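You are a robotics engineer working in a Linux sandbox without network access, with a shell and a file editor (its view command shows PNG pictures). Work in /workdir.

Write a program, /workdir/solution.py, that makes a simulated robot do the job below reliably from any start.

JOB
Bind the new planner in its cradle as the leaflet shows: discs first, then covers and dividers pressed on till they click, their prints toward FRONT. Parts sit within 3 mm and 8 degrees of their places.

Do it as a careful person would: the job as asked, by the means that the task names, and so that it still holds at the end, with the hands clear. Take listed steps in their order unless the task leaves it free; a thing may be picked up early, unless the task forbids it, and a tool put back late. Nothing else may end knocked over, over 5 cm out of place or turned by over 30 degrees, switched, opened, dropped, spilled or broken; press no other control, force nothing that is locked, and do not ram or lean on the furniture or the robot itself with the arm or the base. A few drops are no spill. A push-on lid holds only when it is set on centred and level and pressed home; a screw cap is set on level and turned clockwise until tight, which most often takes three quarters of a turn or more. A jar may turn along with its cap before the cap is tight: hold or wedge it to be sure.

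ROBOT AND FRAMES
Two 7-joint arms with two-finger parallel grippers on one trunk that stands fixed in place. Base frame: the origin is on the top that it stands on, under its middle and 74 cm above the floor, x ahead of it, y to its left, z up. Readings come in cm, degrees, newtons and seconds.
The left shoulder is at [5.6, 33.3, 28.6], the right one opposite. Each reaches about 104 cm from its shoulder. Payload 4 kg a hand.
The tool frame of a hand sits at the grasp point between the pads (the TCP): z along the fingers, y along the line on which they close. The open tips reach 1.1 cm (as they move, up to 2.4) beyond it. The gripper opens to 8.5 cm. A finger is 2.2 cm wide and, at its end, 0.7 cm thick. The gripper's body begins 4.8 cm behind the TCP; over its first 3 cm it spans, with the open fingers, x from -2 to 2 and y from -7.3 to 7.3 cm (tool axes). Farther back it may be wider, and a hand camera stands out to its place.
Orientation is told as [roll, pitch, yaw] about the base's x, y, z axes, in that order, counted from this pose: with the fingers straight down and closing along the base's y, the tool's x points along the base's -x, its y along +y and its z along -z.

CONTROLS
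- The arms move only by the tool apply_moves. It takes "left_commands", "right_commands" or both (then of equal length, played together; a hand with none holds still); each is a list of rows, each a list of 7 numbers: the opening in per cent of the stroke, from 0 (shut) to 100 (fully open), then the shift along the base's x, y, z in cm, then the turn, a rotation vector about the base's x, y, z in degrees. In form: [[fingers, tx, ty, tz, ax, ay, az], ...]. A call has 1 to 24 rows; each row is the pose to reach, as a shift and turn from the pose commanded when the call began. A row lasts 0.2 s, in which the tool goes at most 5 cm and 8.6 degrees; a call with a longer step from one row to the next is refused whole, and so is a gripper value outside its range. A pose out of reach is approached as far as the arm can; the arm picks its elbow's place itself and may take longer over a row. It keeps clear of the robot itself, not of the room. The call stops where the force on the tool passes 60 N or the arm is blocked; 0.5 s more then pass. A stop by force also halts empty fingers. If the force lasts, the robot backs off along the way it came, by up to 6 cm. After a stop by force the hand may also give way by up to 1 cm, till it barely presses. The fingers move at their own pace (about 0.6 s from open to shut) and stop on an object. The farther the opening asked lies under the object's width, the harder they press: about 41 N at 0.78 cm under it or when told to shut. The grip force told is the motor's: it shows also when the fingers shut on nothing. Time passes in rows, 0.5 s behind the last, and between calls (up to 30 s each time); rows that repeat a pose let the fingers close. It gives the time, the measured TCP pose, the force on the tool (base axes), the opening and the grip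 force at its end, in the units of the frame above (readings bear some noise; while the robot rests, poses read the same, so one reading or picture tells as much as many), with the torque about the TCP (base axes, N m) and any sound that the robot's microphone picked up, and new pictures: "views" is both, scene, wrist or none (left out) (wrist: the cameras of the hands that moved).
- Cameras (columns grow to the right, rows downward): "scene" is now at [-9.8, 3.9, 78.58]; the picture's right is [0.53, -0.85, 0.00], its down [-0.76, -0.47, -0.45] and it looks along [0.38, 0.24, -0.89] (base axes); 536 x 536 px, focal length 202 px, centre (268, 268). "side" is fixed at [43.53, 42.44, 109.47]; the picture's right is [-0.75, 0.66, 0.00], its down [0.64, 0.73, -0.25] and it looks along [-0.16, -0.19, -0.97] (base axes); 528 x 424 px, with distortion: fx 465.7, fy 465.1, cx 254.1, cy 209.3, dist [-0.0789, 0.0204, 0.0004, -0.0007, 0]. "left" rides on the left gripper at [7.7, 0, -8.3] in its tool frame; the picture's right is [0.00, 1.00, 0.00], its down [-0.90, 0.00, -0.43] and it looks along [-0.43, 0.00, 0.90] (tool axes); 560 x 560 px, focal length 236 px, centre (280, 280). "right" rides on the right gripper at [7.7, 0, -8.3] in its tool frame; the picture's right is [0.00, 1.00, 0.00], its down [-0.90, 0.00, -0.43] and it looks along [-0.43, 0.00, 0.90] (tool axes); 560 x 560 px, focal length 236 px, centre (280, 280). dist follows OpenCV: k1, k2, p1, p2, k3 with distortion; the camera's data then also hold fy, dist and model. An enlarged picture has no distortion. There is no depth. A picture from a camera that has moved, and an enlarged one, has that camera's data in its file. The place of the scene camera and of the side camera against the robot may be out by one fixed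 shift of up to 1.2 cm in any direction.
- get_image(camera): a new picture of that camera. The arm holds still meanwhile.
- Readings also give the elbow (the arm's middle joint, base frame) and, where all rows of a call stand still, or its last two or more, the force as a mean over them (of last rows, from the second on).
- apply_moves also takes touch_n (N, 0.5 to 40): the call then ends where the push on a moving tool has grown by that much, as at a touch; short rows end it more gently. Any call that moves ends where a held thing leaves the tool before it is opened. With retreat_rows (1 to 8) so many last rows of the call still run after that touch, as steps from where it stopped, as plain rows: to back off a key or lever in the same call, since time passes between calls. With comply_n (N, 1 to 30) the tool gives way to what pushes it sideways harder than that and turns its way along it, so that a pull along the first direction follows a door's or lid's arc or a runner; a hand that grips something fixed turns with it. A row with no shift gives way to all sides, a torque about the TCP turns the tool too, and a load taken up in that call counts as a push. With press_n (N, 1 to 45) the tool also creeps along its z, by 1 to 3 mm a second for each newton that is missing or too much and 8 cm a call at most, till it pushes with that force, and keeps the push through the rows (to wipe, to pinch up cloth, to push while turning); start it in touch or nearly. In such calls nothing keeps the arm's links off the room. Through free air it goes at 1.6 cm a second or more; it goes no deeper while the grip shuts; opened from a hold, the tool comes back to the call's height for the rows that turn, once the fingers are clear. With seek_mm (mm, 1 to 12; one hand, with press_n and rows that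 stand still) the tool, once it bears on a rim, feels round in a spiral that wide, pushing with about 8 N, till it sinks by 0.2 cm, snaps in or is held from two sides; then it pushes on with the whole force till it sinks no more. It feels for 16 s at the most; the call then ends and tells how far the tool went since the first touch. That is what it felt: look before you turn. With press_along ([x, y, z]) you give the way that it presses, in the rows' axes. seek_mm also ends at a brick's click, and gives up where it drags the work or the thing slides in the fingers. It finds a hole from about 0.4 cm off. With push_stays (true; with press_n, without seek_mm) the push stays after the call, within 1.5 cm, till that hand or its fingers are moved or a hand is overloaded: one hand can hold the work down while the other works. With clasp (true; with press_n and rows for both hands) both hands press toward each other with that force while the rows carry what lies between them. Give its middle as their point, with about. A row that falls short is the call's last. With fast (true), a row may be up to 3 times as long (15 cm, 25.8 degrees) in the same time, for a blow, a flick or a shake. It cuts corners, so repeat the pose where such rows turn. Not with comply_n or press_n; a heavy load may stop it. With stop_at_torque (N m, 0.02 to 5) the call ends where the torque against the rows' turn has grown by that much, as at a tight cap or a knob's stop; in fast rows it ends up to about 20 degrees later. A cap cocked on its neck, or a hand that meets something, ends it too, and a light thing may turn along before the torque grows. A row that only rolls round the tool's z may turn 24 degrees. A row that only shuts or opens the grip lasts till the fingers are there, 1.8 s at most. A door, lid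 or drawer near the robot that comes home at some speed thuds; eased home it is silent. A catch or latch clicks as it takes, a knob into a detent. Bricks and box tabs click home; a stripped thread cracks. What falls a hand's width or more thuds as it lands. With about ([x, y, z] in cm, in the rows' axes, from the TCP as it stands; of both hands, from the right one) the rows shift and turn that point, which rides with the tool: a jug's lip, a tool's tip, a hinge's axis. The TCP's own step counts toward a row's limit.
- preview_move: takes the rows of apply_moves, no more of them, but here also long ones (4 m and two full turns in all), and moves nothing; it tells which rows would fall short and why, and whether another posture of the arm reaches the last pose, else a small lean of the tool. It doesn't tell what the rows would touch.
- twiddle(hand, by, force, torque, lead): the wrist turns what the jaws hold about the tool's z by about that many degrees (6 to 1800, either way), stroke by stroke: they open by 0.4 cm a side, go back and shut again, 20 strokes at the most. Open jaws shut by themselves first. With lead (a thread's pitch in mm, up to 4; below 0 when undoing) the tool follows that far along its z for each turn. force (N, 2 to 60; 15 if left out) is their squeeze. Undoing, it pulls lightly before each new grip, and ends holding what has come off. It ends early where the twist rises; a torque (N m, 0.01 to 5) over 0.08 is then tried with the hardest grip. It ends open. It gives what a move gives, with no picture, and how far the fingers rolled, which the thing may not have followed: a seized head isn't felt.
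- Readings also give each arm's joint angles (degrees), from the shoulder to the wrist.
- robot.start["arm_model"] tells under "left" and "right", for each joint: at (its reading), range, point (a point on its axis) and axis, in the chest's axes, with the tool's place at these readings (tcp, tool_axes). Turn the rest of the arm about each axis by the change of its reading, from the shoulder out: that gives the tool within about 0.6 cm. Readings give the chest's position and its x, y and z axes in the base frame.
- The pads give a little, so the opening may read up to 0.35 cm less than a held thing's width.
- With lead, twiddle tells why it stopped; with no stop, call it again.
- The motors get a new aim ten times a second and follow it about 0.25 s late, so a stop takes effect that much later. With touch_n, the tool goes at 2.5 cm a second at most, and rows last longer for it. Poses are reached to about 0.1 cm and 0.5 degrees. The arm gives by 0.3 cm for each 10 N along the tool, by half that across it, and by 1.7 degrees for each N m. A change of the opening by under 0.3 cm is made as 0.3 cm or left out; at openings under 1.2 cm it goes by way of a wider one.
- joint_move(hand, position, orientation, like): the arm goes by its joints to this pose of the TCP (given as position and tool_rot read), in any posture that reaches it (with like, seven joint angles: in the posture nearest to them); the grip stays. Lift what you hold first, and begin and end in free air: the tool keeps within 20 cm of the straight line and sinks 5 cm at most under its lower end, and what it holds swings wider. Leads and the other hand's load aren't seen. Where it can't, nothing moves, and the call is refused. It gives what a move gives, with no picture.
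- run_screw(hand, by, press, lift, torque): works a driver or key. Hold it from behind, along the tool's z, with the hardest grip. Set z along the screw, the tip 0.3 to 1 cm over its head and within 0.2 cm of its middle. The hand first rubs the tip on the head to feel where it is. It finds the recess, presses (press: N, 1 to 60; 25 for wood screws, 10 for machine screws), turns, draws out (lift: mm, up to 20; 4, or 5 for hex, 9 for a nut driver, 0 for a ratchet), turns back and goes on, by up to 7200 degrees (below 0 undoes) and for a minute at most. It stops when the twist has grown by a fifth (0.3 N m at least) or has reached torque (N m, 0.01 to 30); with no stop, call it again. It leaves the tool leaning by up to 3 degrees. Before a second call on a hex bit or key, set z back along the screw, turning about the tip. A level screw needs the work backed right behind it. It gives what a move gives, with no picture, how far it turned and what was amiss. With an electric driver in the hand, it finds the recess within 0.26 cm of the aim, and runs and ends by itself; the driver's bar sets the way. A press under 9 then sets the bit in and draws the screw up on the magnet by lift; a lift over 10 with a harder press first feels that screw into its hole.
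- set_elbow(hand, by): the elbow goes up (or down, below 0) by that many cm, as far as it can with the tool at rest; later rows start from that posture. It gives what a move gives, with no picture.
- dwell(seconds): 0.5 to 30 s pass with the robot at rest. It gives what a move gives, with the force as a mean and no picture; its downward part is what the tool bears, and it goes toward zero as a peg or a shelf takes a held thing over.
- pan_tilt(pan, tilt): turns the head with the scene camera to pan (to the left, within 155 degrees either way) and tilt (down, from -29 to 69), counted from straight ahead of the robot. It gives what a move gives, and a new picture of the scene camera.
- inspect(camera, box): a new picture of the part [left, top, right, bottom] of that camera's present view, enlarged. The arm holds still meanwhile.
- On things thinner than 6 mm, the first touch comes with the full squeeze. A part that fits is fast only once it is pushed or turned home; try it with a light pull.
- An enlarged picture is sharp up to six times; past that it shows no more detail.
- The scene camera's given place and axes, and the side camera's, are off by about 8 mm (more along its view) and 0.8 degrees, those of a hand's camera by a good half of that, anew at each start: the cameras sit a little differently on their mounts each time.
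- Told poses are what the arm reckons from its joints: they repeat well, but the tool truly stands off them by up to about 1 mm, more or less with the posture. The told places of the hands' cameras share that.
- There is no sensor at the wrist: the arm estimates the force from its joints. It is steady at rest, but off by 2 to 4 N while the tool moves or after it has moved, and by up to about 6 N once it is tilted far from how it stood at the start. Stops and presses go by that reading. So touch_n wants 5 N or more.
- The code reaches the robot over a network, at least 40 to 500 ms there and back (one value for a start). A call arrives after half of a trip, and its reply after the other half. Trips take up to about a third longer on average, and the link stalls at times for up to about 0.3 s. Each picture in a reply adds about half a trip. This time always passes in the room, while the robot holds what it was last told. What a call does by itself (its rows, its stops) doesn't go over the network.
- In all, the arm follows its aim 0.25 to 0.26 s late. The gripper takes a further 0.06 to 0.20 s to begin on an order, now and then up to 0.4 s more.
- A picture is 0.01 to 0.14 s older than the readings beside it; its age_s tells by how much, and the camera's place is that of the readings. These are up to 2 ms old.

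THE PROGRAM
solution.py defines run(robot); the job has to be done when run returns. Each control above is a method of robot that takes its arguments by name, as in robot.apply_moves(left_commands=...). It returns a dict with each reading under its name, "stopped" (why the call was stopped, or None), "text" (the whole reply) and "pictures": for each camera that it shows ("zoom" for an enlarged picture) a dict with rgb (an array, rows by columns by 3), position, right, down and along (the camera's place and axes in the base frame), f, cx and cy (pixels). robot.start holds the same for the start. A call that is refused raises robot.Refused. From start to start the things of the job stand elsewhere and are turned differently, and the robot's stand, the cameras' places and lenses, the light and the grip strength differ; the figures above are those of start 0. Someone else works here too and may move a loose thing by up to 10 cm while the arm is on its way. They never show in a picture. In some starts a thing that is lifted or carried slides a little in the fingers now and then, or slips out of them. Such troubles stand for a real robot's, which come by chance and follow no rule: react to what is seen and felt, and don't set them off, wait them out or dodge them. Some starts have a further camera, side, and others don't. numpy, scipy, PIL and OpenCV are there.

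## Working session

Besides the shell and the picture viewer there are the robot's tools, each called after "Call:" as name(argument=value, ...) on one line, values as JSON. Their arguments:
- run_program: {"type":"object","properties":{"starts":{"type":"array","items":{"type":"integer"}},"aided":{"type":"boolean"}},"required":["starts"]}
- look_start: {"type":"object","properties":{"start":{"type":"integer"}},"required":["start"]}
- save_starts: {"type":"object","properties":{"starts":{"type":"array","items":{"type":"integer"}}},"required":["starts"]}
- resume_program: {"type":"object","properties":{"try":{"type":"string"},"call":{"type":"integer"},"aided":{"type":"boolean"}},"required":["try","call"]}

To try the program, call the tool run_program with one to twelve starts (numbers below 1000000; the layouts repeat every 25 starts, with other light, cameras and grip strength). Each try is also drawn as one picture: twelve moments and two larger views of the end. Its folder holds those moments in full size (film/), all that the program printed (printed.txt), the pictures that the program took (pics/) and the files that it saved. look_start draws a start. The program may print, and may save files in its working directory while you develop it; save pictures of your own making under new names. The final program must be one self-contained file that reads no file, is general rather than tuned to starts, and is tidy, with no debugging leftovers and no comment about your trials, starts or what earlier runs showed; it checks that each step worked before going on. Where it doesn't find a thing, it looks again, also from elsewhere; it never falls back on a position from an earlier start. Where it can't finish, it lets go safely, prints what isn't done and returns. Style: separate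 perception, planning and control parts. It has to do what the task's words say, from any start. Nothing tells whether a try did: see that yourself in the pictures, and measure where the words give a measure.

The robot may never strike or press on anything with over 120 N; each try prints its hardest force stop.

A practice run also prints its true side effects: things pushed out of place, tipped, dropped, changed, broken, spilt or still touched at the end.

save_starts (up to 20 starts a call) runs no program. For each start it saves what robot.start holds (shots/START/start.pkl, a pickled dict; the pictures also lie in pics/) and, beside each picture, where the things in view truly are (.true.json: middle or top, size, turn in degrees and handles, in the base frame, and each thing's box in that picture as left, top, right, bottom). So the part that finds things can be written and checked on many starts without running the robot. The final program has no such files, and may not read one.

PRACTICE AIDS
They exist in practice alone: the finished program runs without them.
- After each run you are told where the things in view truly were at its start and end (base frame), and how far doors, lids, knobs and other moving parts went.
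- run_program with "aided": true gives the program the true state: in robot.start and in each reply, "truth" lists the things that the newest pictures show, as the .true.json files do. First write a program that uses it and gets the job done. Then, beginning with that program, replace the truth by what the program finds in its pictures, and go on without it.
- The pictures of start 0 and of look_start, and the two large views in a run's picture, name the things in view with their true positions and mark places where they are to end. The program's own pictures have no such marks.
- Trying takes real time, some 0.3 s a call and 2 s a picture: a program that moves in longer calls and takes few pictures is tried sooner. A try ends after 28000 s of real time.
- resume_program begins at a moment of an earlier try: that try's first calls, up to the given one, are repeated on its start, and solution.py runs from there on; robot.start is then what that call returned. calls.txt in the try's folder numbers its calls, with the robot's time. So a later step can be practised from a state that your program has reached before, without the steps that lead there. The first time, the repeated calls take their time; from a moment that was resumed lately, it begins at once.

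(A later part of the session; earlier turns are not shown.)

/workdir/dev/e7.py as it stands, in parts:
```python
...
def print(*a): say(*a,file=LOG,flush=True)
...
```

View /workdir/dev/m.png

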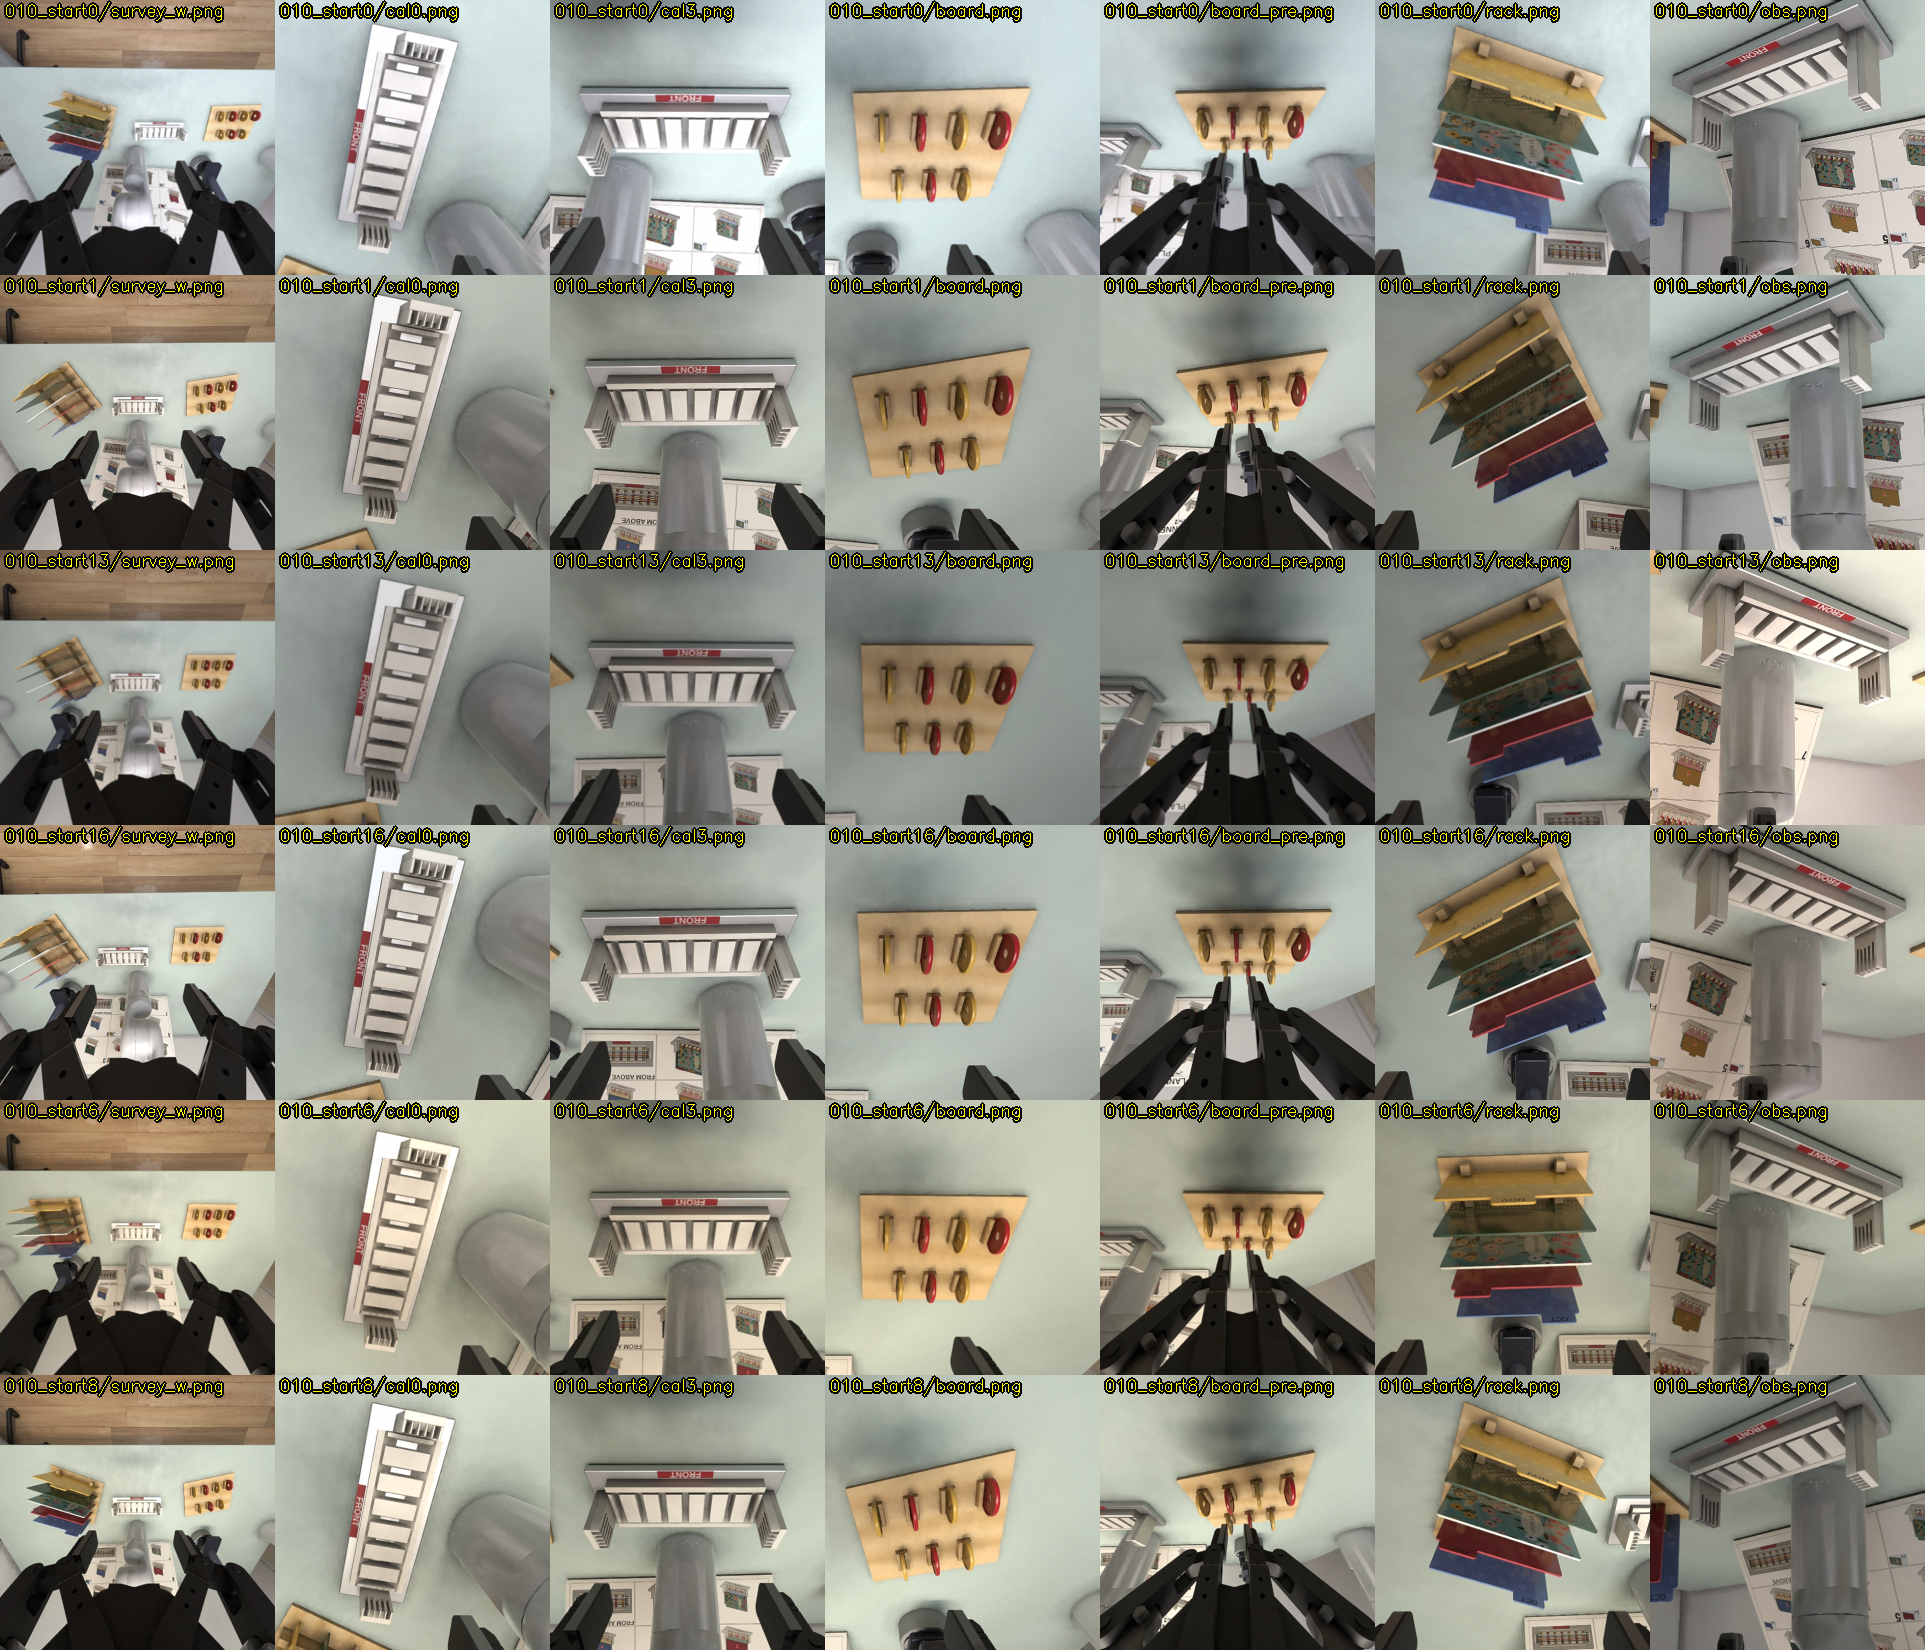

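```bash
cd /workdir && ls && ls dev runs && cat dev/lib0.py dev/lib1.py
```

```text
dev
pics
runs
shots
solution.py
start0
dev:
e1.py
e2.py
e3.py
e4.py
e5.py
e6.py
e7.py
geo.py
kin.py
lib0.py
lib1.py
m.png
m11.npy
mont.py
summ.py

runs:
003_start9
004_start9
005_start11
006_start9
007_start9
008_start0
008_start1
008_start10
008_start2
008_start3
008_start4
008_start5
008_start6
008_start7
008_start8
009_start0
009_start1
009_start13
009_start16
009_start6
009_start8
010_start0
010_start1
010_start13
010_start16
010_start6
010_start8
import numpy as np, cv2, pickle, json
from scipy.spatial.transform import Rotation as Rot
R0=np.diag([-1.,1,-1])
def rpy(r=0,p=0,y=0): return Rot.from_euler('xyz',[r,p,y],degrees=True).as_matrix()@R0
def to_rpy(R): return Rot.from_matrix(R@R0).as_euler('xyz',degrees=True)
class Bot:
    def __init__(s,robot):
        s.r=robot; s.last=robot.start
        s.cmd={h:s.pose(h) for h in('left','right')}
        s.grip={h:min(100,s.last[h+'_finger_gap']/8.5*100) for h in('left','right')}
        s.n=0
    def pose(s,h): return np.array(s.last[h+'_position'],float), rpy(*s.last[h+'_tool_rot'])
    def rows(s,h,p,R,g,step=4.5,astep=8,hold=0):
        p0,Rc=s.cmd[h]; d=np.array(p)-p0; rv=Rot.from_matrix(R@Rc.T).as_rotvec(degrees=True)
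        n=max(1,int(np.ceil(max(np.linalg.norm(d)/step,np.linalg.norm(rv)/astep))))
        r=[[float(g),*map(float,d*k/n),*map(float,rv*k/n)] for k in range(1,n+1)]
        return r+[r[-1]]*hold
    def move(s,h,p=None,R=None,g=None,step=4.5,astep=8,hold=0,**kw):
        p=s.cmd[h][0] if p is None else np.array(p,float); R=s.cmd[h][1] if R is None else R
        g=s.grip[h] if g is None else g
        rows=s.rows(h,p,R,g,step,astep,hold)
        while len(rows)>24:
            m=rows[19]; p0,Rc=s.cmd[h]
            r=s.move(h,p0+m[1:4],Rot.from_rotvec(m[4:],degrees=True).as_matrix()@Rc,g,step,astep,**{k:v for k,v in kw.items() if k!='views'})
            if r['stopped']: return r
            rows=s.rows(h,p,R,g,step,astep,hold)
        r=s.r.apply_moves(**{h+'_commands':rows},**kw); s.last=r; s.grip[h]=g
        s.cmd[h]=(p,R)
        if r['stopped'] or 'press_n' in kw or 'comply_n' in kw: s.cmd[h]=s.pose(h)
        print(h,'->',np.round(p,2),np.round(to_rpy(R),1),'at',r[h+'_position'],r[h+'_tool_rot'],'F',r[h+'_ft_force'],'T',r[h+'_torque'],'gap',r[h+'_finger_gap'],r[h+'_finger_force'],'q',r[h+'_joint angles'],r['stopped'],[l for l in r['text'].split('\n') if not l.startswith(('left_','right_','time_s','chest','head','truth')) and 'allow a turn' not in l])
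        return r
    def jmove(s,h,p,R,like=None):
        kw={} if like is None else {'like':[float(x) for x in like]}
        r=s.r.joint_move(hand=h,position=[float(x) for x in p],orientation=[float(x) for x in to_rpy(R)],**kw); s.last=r; s.cmd[h]=(np.array(p,float),R)
        print(h,'J->',p,'at',r[h+'_position'],r[h+'_tool_rot'],r[h+'_joint angles'],r['stopped'])
        return r
    def save(s,name,pic):
        pickle.dump(pic,open(f'{name}.pkl','wb')); cv2.imwrite(f'{name}.png',pic['rgb'][...,::-1])
    def pic(s,cam,name=None):
        r=s.r.get_image(camera=cam); p=r['pictures'][cam]
        if name: s.save(name,p)
        return p
    def zoom(s,cam,box,name=None):
        r=s.r.inspect(camera=cam,box=[int(x) for x in box]); p=r['pictures']['zoom']
        if name: s.save(name,p)
        return p
def proj(pic,P):
    d=np.asarray(P,float)-pic['position']; z=d@pic['along']
    return np.stack([pic['cx']+pic['f']*(d@pic['right'])/z,pic['cy']+pic['f']*(d@pic['down'])/z],-1)
def rot(ax,deg): return Rot.from_euler(ax,deg,degrees=True).as_matrix()
CAMP=np.array([7.7,0,-8.3]); CAMA=np.array([[0,1,0],[-.9033,0,-.429],[-.429,0,.9033]])
def cam_at(b,h):
    p,R=b.pose(h); A=CAMA@R.T
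    return dict(position=p+R@CAMP,right=A[0],down=A[1],along=A[2],f=236.3,cx=280,cy=280)
def zoom_on(b,cam,pts,name=None,pad=6,pic=None):
    pic=pic or cam_at(b,cam); N=pic['rgb'].shape[0] if 'rgb' in pic else 560
    u=proj(pic,pts); lo=u.min(0)-pad; hi=u.max(0)+pad; s=min(N,max(hi-lo)); c=np.clip((lo+hi)/2,s/2,N-s/2)
    l,t=(c-s/2).astype(int); s=int(s)
    return b.zoom(cam,[l,t,l+s,t+s],name)
def box(c,h): return np.array([[c[0]+i*h[0],c[1]+j*h[1],c[2]+k*h[2]] for i in(-1,1) for j in(-1,1) for k in(-1,1)])
def preview(b,h,poses,g=0):
    p0,Rc=b.cmd[h]
    rows=[[float(g),*map(float,np.array(p)-p0),*map(float,Rot.from_matrix(R@Rc.T).as_rotvec(degrees=True))] for p,R in poses]
    return b.r.preview_move(**{h+'_commands':rows})
def rod(a,t):
    K=np.array([[0,-a[2],a[1]],[a[2],0,-a[0]],[-a[1],a[0],0]]); return np.eye(3)+np.sin(t)*K+(1-np.cos(t))*K@K
class Kin:
    def __init__(s,start,h):
        m=start['arm_model'][h]; c=np.array(start['chest position']); A=np.array(start['chest axes'])
        s.at=np.array(m['at']); s.rng=np.array(m['range']); s.P=np.array(m['point'])@A+c; s.A=np.array(m['axis'])@A; s.A/=np.linalg.norm(s.A,axis=1)[:,None]
        s.tcp=np.array(m['tcp'])@A+c; s.R=(np.array(m['tool_axes'])@A).T
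    def fk(s,q):
        R=np.eye(3); t=np.zeros(3); P=[];A=[]
        for i in range(7):
            P.append(R@s.P[i]+t); A.append(R@s.A[i])
            r=rod(s.A[i],np.radians(q[i]-s.at[i])); t=t+R@(s.P[i]-r@s.P[i]); R=R@r
        return R@s.tcp+t,R@s.R,np.array(P),np.array(A)
    def ik(s,p,R,q,n=60,margin=1):
        q=np.array(q,float)
        for i in range(n):
            t,Rt,P,A=s.fk(q); e=np.r_[p-t,20*Rot.from_matrix(R@Rt.T).as_rotvec()]
            if np.linalg.norm(e)<.02: return q
            J=np.vstack([np.cross(A,t-P).T,20*A.T]); 
            for _ in range(2):
                dq=np.degrees(J.T@np.linalg.solve(J@J.T+1*np.eye(6),e))
                bad=((q<=s.rng[:,0]+margin)&(dq<0))|((q>=s.rng[:,1]-margin)&(dq>0))
                if not bad.any(): break
                J[:,bad]=0
            dq*=min(1,20/abs(dq).max()); q=np.clip(q+dq,s.rng[:,0]+margin,s.rng[:,1]-margin)
        return None

def posture(k,p,R):
    w=p-31*R[:,2]-k.P[0]; sg=k.A[0][2]; best=None
    q1=np.degrees(np.arctan2(w[1],w[0]))*sg
    for q7 in (0,-120,120):
        q=np.array([q1,20,0,110,0,60,q7],float)
        for i in range(4):
            q[2]=0; q=k.ik(p,R,q)
            if q is None: break
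        if q is not None and (best is None or abs(q[2])+abs(q[4])<abs(best[2])+abs(best[4])): best=q
    return best
```

```bash
cd /workdir && cat dev/e6.py dev/e7.py && cat dev/mont.py
```

```text
LOG=open('log.txt','w'); say=print
def print(*a): say(*a,file=LOG,flush=True)
def run(robot):
    b=Bot(robot); T=robot.start['truth']
    C=np.array([t for t in T if t['name']=='binding cradle'][0]['centre']); C[2]=0
    h,o=('left','right') if C[1]>0 else ('right','left'); k=Kin(robot.start,h); ko=Kin(robot.start,o); sg=1 if o=='left' else -1
    dy=C[1]-k.P[0][1]
    def J(p,R,hh=h):
        p=np.array(p,float); q=posture(k if hh==h else ko,p,R); return b.jmove(hh,p,R,q)
    def truth(): return robot.get_image(camera=h)['truth']
    def near(name,p,T=None):
        L=[t for t in (T or b.last['truth']) if t['name']==name]
        return min(L,key=lambda t:np.linalg.norm(np.array(t['centre'])-p)) if L else None
    def chk(name,p,tag):
        t=near(name,p)
        if t is None: print('   UNSEEN',name,tag); return True
        e=np.array(t['centre'])-p
        print('   DEV' if np.linalg.norm(e)>.3 else '   ok',name,tag,b.last['time_s'],np.round(e,2),t['yaw'],t['tilt'],b.last[h+'_finger_gap'])
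        return np.linalg.norm(e)<1.5
    J([45,sg*45,35],rpy(0,0,180),o)
    Rd=rot('y',30)@rpy(0,0,180)
    J(C+[12,-28,20],Rd)
    for slot in (0,6,1,5,2,4,3):
        name=('red' if slot%2 else 'gold')+' binding disc'
        b.move(h,C+[10,-22,16],Rd,g=22)
        D=[t for t in truth() if t['name']==name and abs(t['centre'][2]-3)<.15]; D.sort(key=lambda t:-t['centre'][0])
        if not D: continue
        d=D[0]; end=slot in(0,6)
        tip=np.array([0.8,0,0])+1.1*Rd[:,0] if end else -0.5*Rd[:,2]
        off=tip-2.35*Rd[:,2]
        for j in range(3):
            Y=rot('z',(d['yaw']+90)%180-90); c=np.array(d['centre'])
            b.move(h,c+Y@off+[0,0,5],Y@Rd,g=22); chk(name,c,'before')
            d=near(name,c)
            if np.linalg.norm(d['centre']-c)<.2: break
        b.move(h,c+Y@off,step=2); b.move(h,g=0)
        b.move(h,c+Y@off+[0,0,8]); chk(name,c+[0,0,8],'lift')
        tgt=C+[0,(slot-3)*2.54,3.4]+(np.array([1,0,1.1]) if end else np.array([-.1,0,.15]))
        b.move(h,tgt+off+[0,0,7],Rd)
        if not chk(name,tgt+[0,0,7],'over'): continue
        b.move(h,tgt+off+[0,0,2]); b.move(h,tgt+off,touch_n=8,step=.5); chk(name,tgt,'in')
        b.move(h,g=14)
        b.move(h,b.cmd[h][0]-3*Rd[:,2]); b.move(h,b.cmd[h][0]+[0,0,5]); chk(name,C+[0,(slot-3)*2.54,3.4],'end')
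    b.move(h,b.cmd[h][0]+[8,0,15])
    Rs=rpy(0,0,-90)
    J(C+[6,25,30],Rs)
    for i,(name,u) in enumerate([('plain cover',5 if dy>-1 else -2),('december divider',5.9),('november divider',0),('october divider',-5.9),('floral cover',3 if dy>-1 else 0)]):
        roll=15 if u+dy>-1 else -12
        b.move(h,C+[6,25,30],Rs,g=30)
        t=near(name,C,truth())
        for j in range(3):
            H=t['size'][2]; Y=rot('z',t['yaw']-90); c=np.array(t['centre']); c0=c.copy(); c[2]=0.8
            R=rot('x',-roll)@Rs; off=np.array([0,u,H-1.3])-2.35*R[:,2]
            b.move(h,c+Y@off+[0,0,4],Y@R,g=30); chk(name,c0,'before'); t=near(name,c)
            if np.linalg.norm(t['centre']-c0)<.2: break
        b.move(h,c+Y@off,step=1.5); b.move(h,g=0)
        b.move(h,c+Y@off+[0,0,15]); chk(name,c0+[0,0,15],'lift')
        tgt=C+[(i-2)*.635,0,0]+off; mid=tgt-off+[0,0,H/2]
        b.move(h,tgt+[3,15,15.8],R); chk(name,mid+[3,15,15.8],'way'); b.move(h,tgt+[0,0,15.8]); chk(name,mid+[0,0,15.8],'high'); b.move(h,tgt+[0,0,8])
        if not chk(name,mid+[0,0,8],'over'): break
        b.move(h,tgt+[0,0,6.1],touch_n=6,step=.5); chk(name,mid+[0,0,6.1],'in')
        b.move(h,g=12); b.move(h,b.cmd[h][0]+[0,0,1.5]); b.move(h,g=0); chk(name,mid+[0,0,4.5],'rel')
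        b.move(h,b.cmd[h][0]-[0,0,3],touch_n=15,step=.4); print('   SNAP',name,b.last.get('heard'),'snap' in b.last['text'])
        b.move(h,b.cmd[h][0]+[0,0,8])
LOG=open('log.txt','w'); say=print
def print(*a): say(*a,file=LOG,flush=True)
def run(robot):
    b=Bot(robot); T=robot.start['truth']
    C=np.array([t for t in T if t['name']=='binding cradle'][0]['centre']); C[2]=0
    h,o=('left','right') if C[1]>0 else ('right','left'); K={x:Kin(robot.start,x) for x in(h,o)}; sg=1 if o=='left' else -1
    def J(p,R,hh=h):
        p=np.array(p,float); q=posture(K[hh],p,R); return b.jmove(hh,p,R,q)
    Rv=rpy(0,0,180); Rd=rot('y',30)@Rv
    for hh,y in(('left',33),('right',-33)):
        J([30,y,40],Rv,hh)
    for hh in K: b.pic(hh,'survey_'+('w' if hh==h else 'o'))
    json.dump(T,open('truth.json','w')); g={t['name']:t for t in T}
    B=box(C+[0,0,3.6],[4.3,10.8,3.6])
    for i,y in enumerate((-80,0,80)):
        b.move(h,C+[4,0,24],rot('z',y)@Rv); zoom_on(b,h,B,f'cal{i}',pad=10)
    b.move(h,C+[7,0,17],Rd); zoom_on(b,h,B,'cal3',pad=10)
    c=np.mean([t['centre'] for t in T if 'binding disc' in t['name']],0); c[2]=0
    b.move(h,c+[5,8,22],rot('y',15)@Rv); zoom_on(b,h,box(c+[0,0,2],[11,12,2]),'board')
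    b.move(h,c+[5.5,2,11],Rd,g=22); b.pic(h,'board_pre')
    b.move(h,C+[12,0,30],Rv,g=100)
    c=np.array(g['floral cover']['centre']); c[2]=0
    b.move(h,c+[8,0,36],rot('y',10)@Rv); zoom_on(b,h,box(c+[0,0,7],[12,12,7]),'rack')
    b.move(h,C+[0,5,22],rpy(0,0,-90),g=0); zoom_on(b,h,B,'cal4',pad=10)
    Ro=rot('z',sg*35)@rot('y',55)@Rv; J(C+rot('z',sg*35)@[36,0,22]-Ro@CAMP,Ro,o)
    b.pic(o,'obs_full'); zoom_on(b,o,box(C+[0,0,10],[2,11,10]),'obs'); zoom_on(b,o,B,'obs2')
import cv2, numpy as np, sys
def montage(ims, cols, size, labels=None):
    out=[]
    for i,im in enumerate(ims):
        h,w=im.shape[:2]; s=min(size[0]/w,size[1]/h)
        r=cv2.resize(im,(int(w*s),int(h*s)),interpolation=cv2.INTER_AREA if s<1 else cv2.INTER_CUBIC)
        if r.ndim==2: r=cv2.cvtColor(r,cv2.COLOR_GRAY2BGR)
        c=np.zeros((size[1],size[0],3),np.uint8); c[:r.shape[0],:r.shape[1]]=r
        if labels: 
            cv2.putText(c,str(labels[i]),(4,16),0,0.55,(0,0,0),3); cv2.putText(c,str(labels[i]),(4,16),0,0.55,(0,255,255),1)
        out.append(c)
    while len(out)%cols: out.append(np.zeros_like(out[0]))
    return np.vstack([np.hstack(out[i:i+cols]) for i in range(0,len(out),cols)])
if __name__=='__main__':
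    out,cols,w,h=sys.argv[1],int(sys.argv[2]),int(sys.argv[3]),int(sys.argv[4])
    fs=sys.argv[5:]
    cv2.imwrite(out,montage([cv2.imread(f) for f in fs],cols,(w,h),['/'.join(f.replace('/pics','').split('/')[-2:]) for f in fs]))
```

```bash
cd /workdir && python3 dev/mont.py dev/m.png 3 560 560 runs/010_start{0,1,6,8,13,16}/survey_w.png; cat runs/010_start0/truth.json | python3 -c "
import json,sys
for t in json.load(sys.stdin): print(t)"
```

```text
{'name': 'binding cradle', 'centre': [18.0, 23.0, 3.6], 'size': [21.5, 8.5, 7.2], 'yaw': 90.0, 'tilt': 0, 'foot_top_z': [0.0, 7.2]}
{'name': 'gold binding disc', 'centre': [25.3, -1.1, 3.0], 'size': [4.4, 4.4, 0.5], 'yaw': -178.0, 'tilt': 90, 'foot_top_z': [0.7, 5.3]}
{'name': 'red binding disc', 'centre': [25.8, -14.6, 3.0], 'size': [4.4, 4.4, 0.5], 'yaw': -178.0, 'tilt': 90, 'foot_top_z': [0.7, 5.3]}
{'name': 'gold binding disc', 'centre': [17.4, -3.6, 3.0], 'size': [4.4, 4.4, 0.5], 'yaw': -178.0, 'tilt': 90, 'foot_top_z': [0.7, 5.3]}
{'name': 'red binding disc', 'centre': [17.5, -8.1, 3.0], 'size': [4.4, 4.4, 0.5], 'yaw': -178.0, 'tilt': 90, 'foot_top_z': [0.7, 5.3]}
{'name': 'gold binding disc', 'centre': [25.6, -10.1, 3.0], 'size': [4.4, 4.4, 0.5], 'yaw': -178.0, 'tilt': 90, 'foot_top_z': [0.7, 5.3]}
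{'name': 'red binding disc', 'centre': [25.4, -5.6, 3.0], 'size': [4.4, 4.4, 0.5], 'yaw': -178.0, 'tilt': 90, 'foot_top_z': [0.7, 5.3]}
{'name': 'gold binding disc', 'centre': [17.7, -12.6, 3.0], 'size': [4.4, 4.4, 0.5], 'yaw': -178.0, 'tilt': 90, 'foot_top_z': [0.7, 5.3]}
{'name': 'plain cover', 'centre': [25.3, 52.7, 7.2], 'size': [18.6, 0.2, 12.8], 'yaw': 73.0, 'tilt': 2, 'foot_top_z': [0.8, 13.6]}
{'name': 'december divider', 'centre': [17.3, 55.1, 7.4], 'size': [17.8, 0.2, 13.1], 'yaw': 73.0, 'tilt': 2, 'foot_top_z': [0.8, 13.9]}
{'name': 'november divider', 'centre': [29.0, 51.6, 7.3], 'size': [17.8, 0.2, 13.0], 'yaw': 73.0, 'tilt': 2, 'foot_top_z': [0.8, 13.8]}
{'name': 'october divider', 'centre': [12.9, 56.4, 7.4], 'size': [17.8, 0.2, 13.1], 'yaw': 73.0, 'tilt': 2, 'foot_top_z': [0.8, 13.9]}
{'name': 'floral cover', 'centre': [21.3, 53.9, 7.2], 'size': [18.6, 0.2, 12.8], 'yaw': 73.0, 'tilt': 2, 'foot_top_z': [0.8, 13.6]}
{'name': 'disc board', 'centre': [21.4, -8.0, 1.0], 'size': [20.0, 16.0, 1.9], 'yaw': 92.0, 'tilt': 0, 'foot_top_z': [0.0, 1.9]}
{'name': 'cover rack', 'centre': [21.1, 54.0, 1.7], 'size': [21.0, 21.0, 3.4], 'yaw': 73.0, 'tilt': 0, 'foot_top_z': [0.0, 3.4]}
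```

View /workdir/dev/m.png

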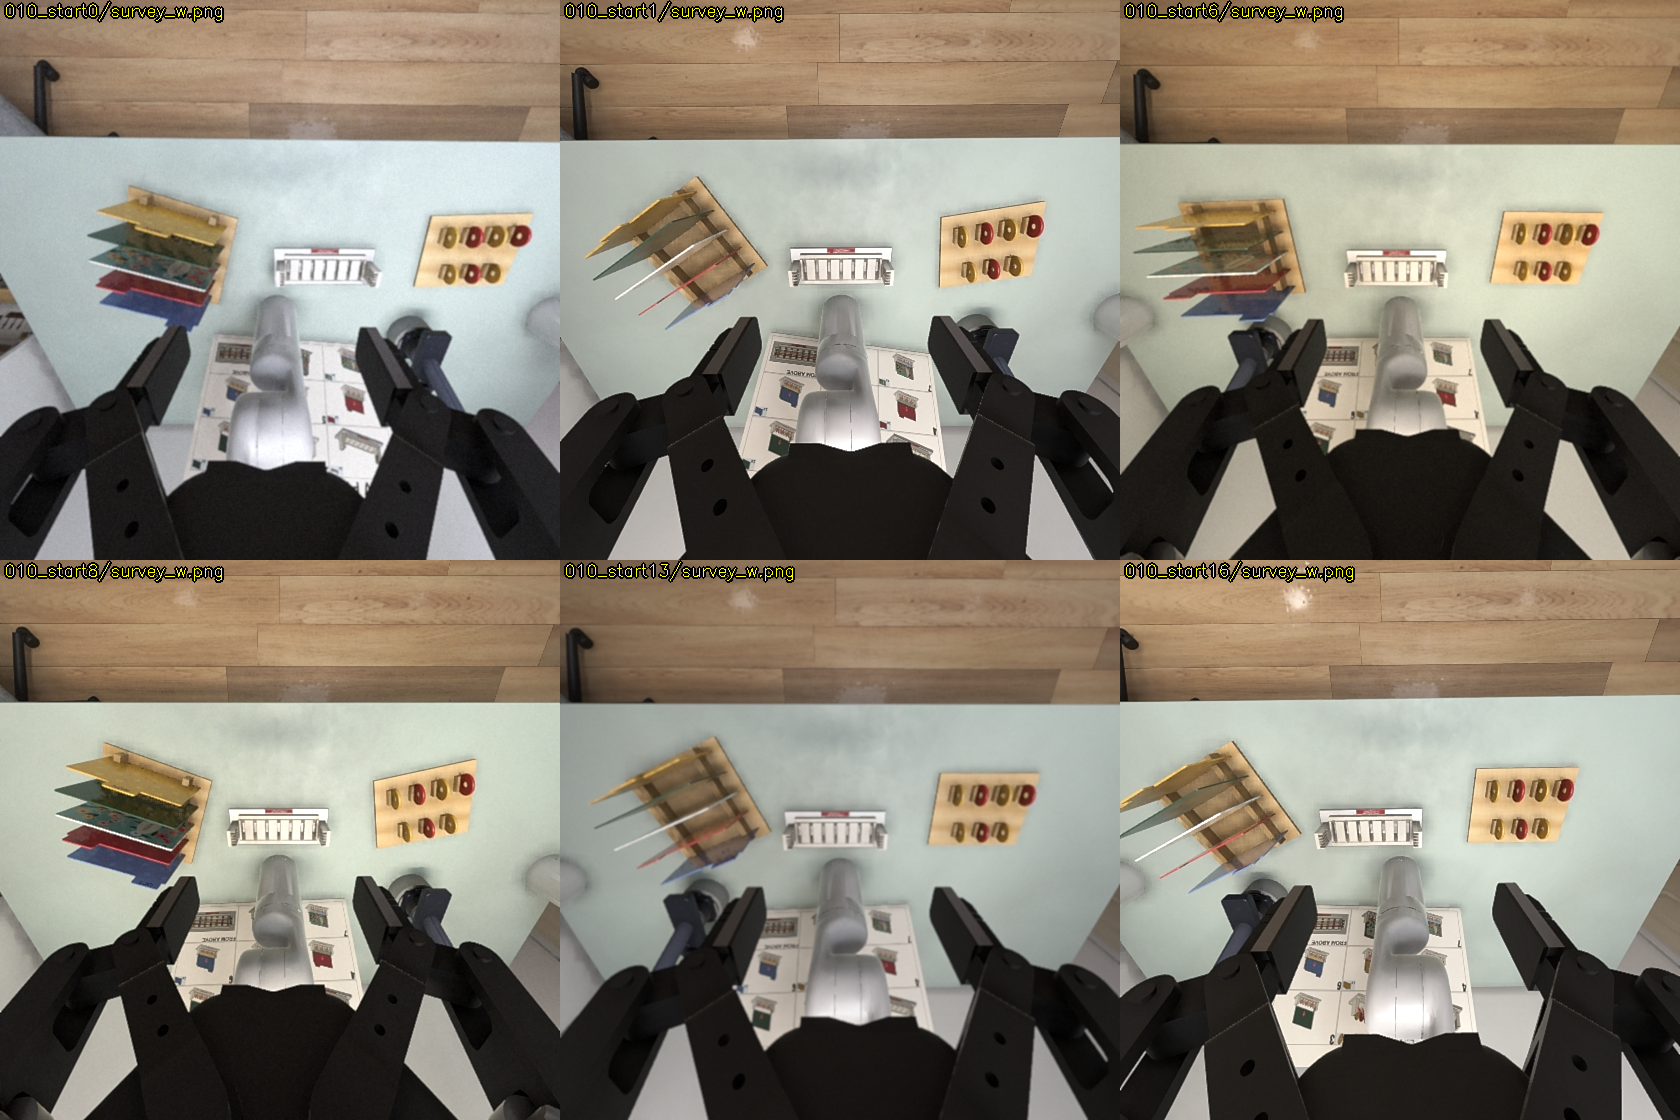

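```bash
cd /workdir && python3 dev/mont.py dev/m.png 3 640 640 runs/010_start0/{cal0,cal1,cal3,cal4,obs2,obs_full}.png; python3 -c "
import pickle
p=pickle.load(open('runs/010_start0/cal1.pkl','rb'))
print({k:(v if k!='rgb' else v.shape) for k,v in p.items()})
p=pickle.load(open('runs/010_start0/survey_w.pkl','rb'))
print({k:(v if k!='rgb' else v.shape) for k,v in p.items()})
"
```

```text
{'position': array([29.69, 22.95, 32.31]), 'right': array([-5.0e-04, -1.0e+00, -1.2e-03]), 'down': array([-9.026e-01, -1.000e-04,  4.306e-01]), 'along': array([-0.4306,  0.0013, -0.9026]), 'f': 609.8, 'cx': 281.3, 'cy': 312.3, 'age_s': 0.034, 'rgb': (560, 560, 3)}
{'position': array([37.69, 33.  , 48.35]), 'right': array([ 0.0025, -1.    ,  0.001 ]), 'down': array([-0.9032, -0.0018,  0.4293]), 'along': array([-0.4293, -0.002 , -0.9032]), 'f': 236.3, 'cx': 280.0, 'cy': 280.0, 'age_s': 0.035, 'rgb': (560, 560, 3)}
```

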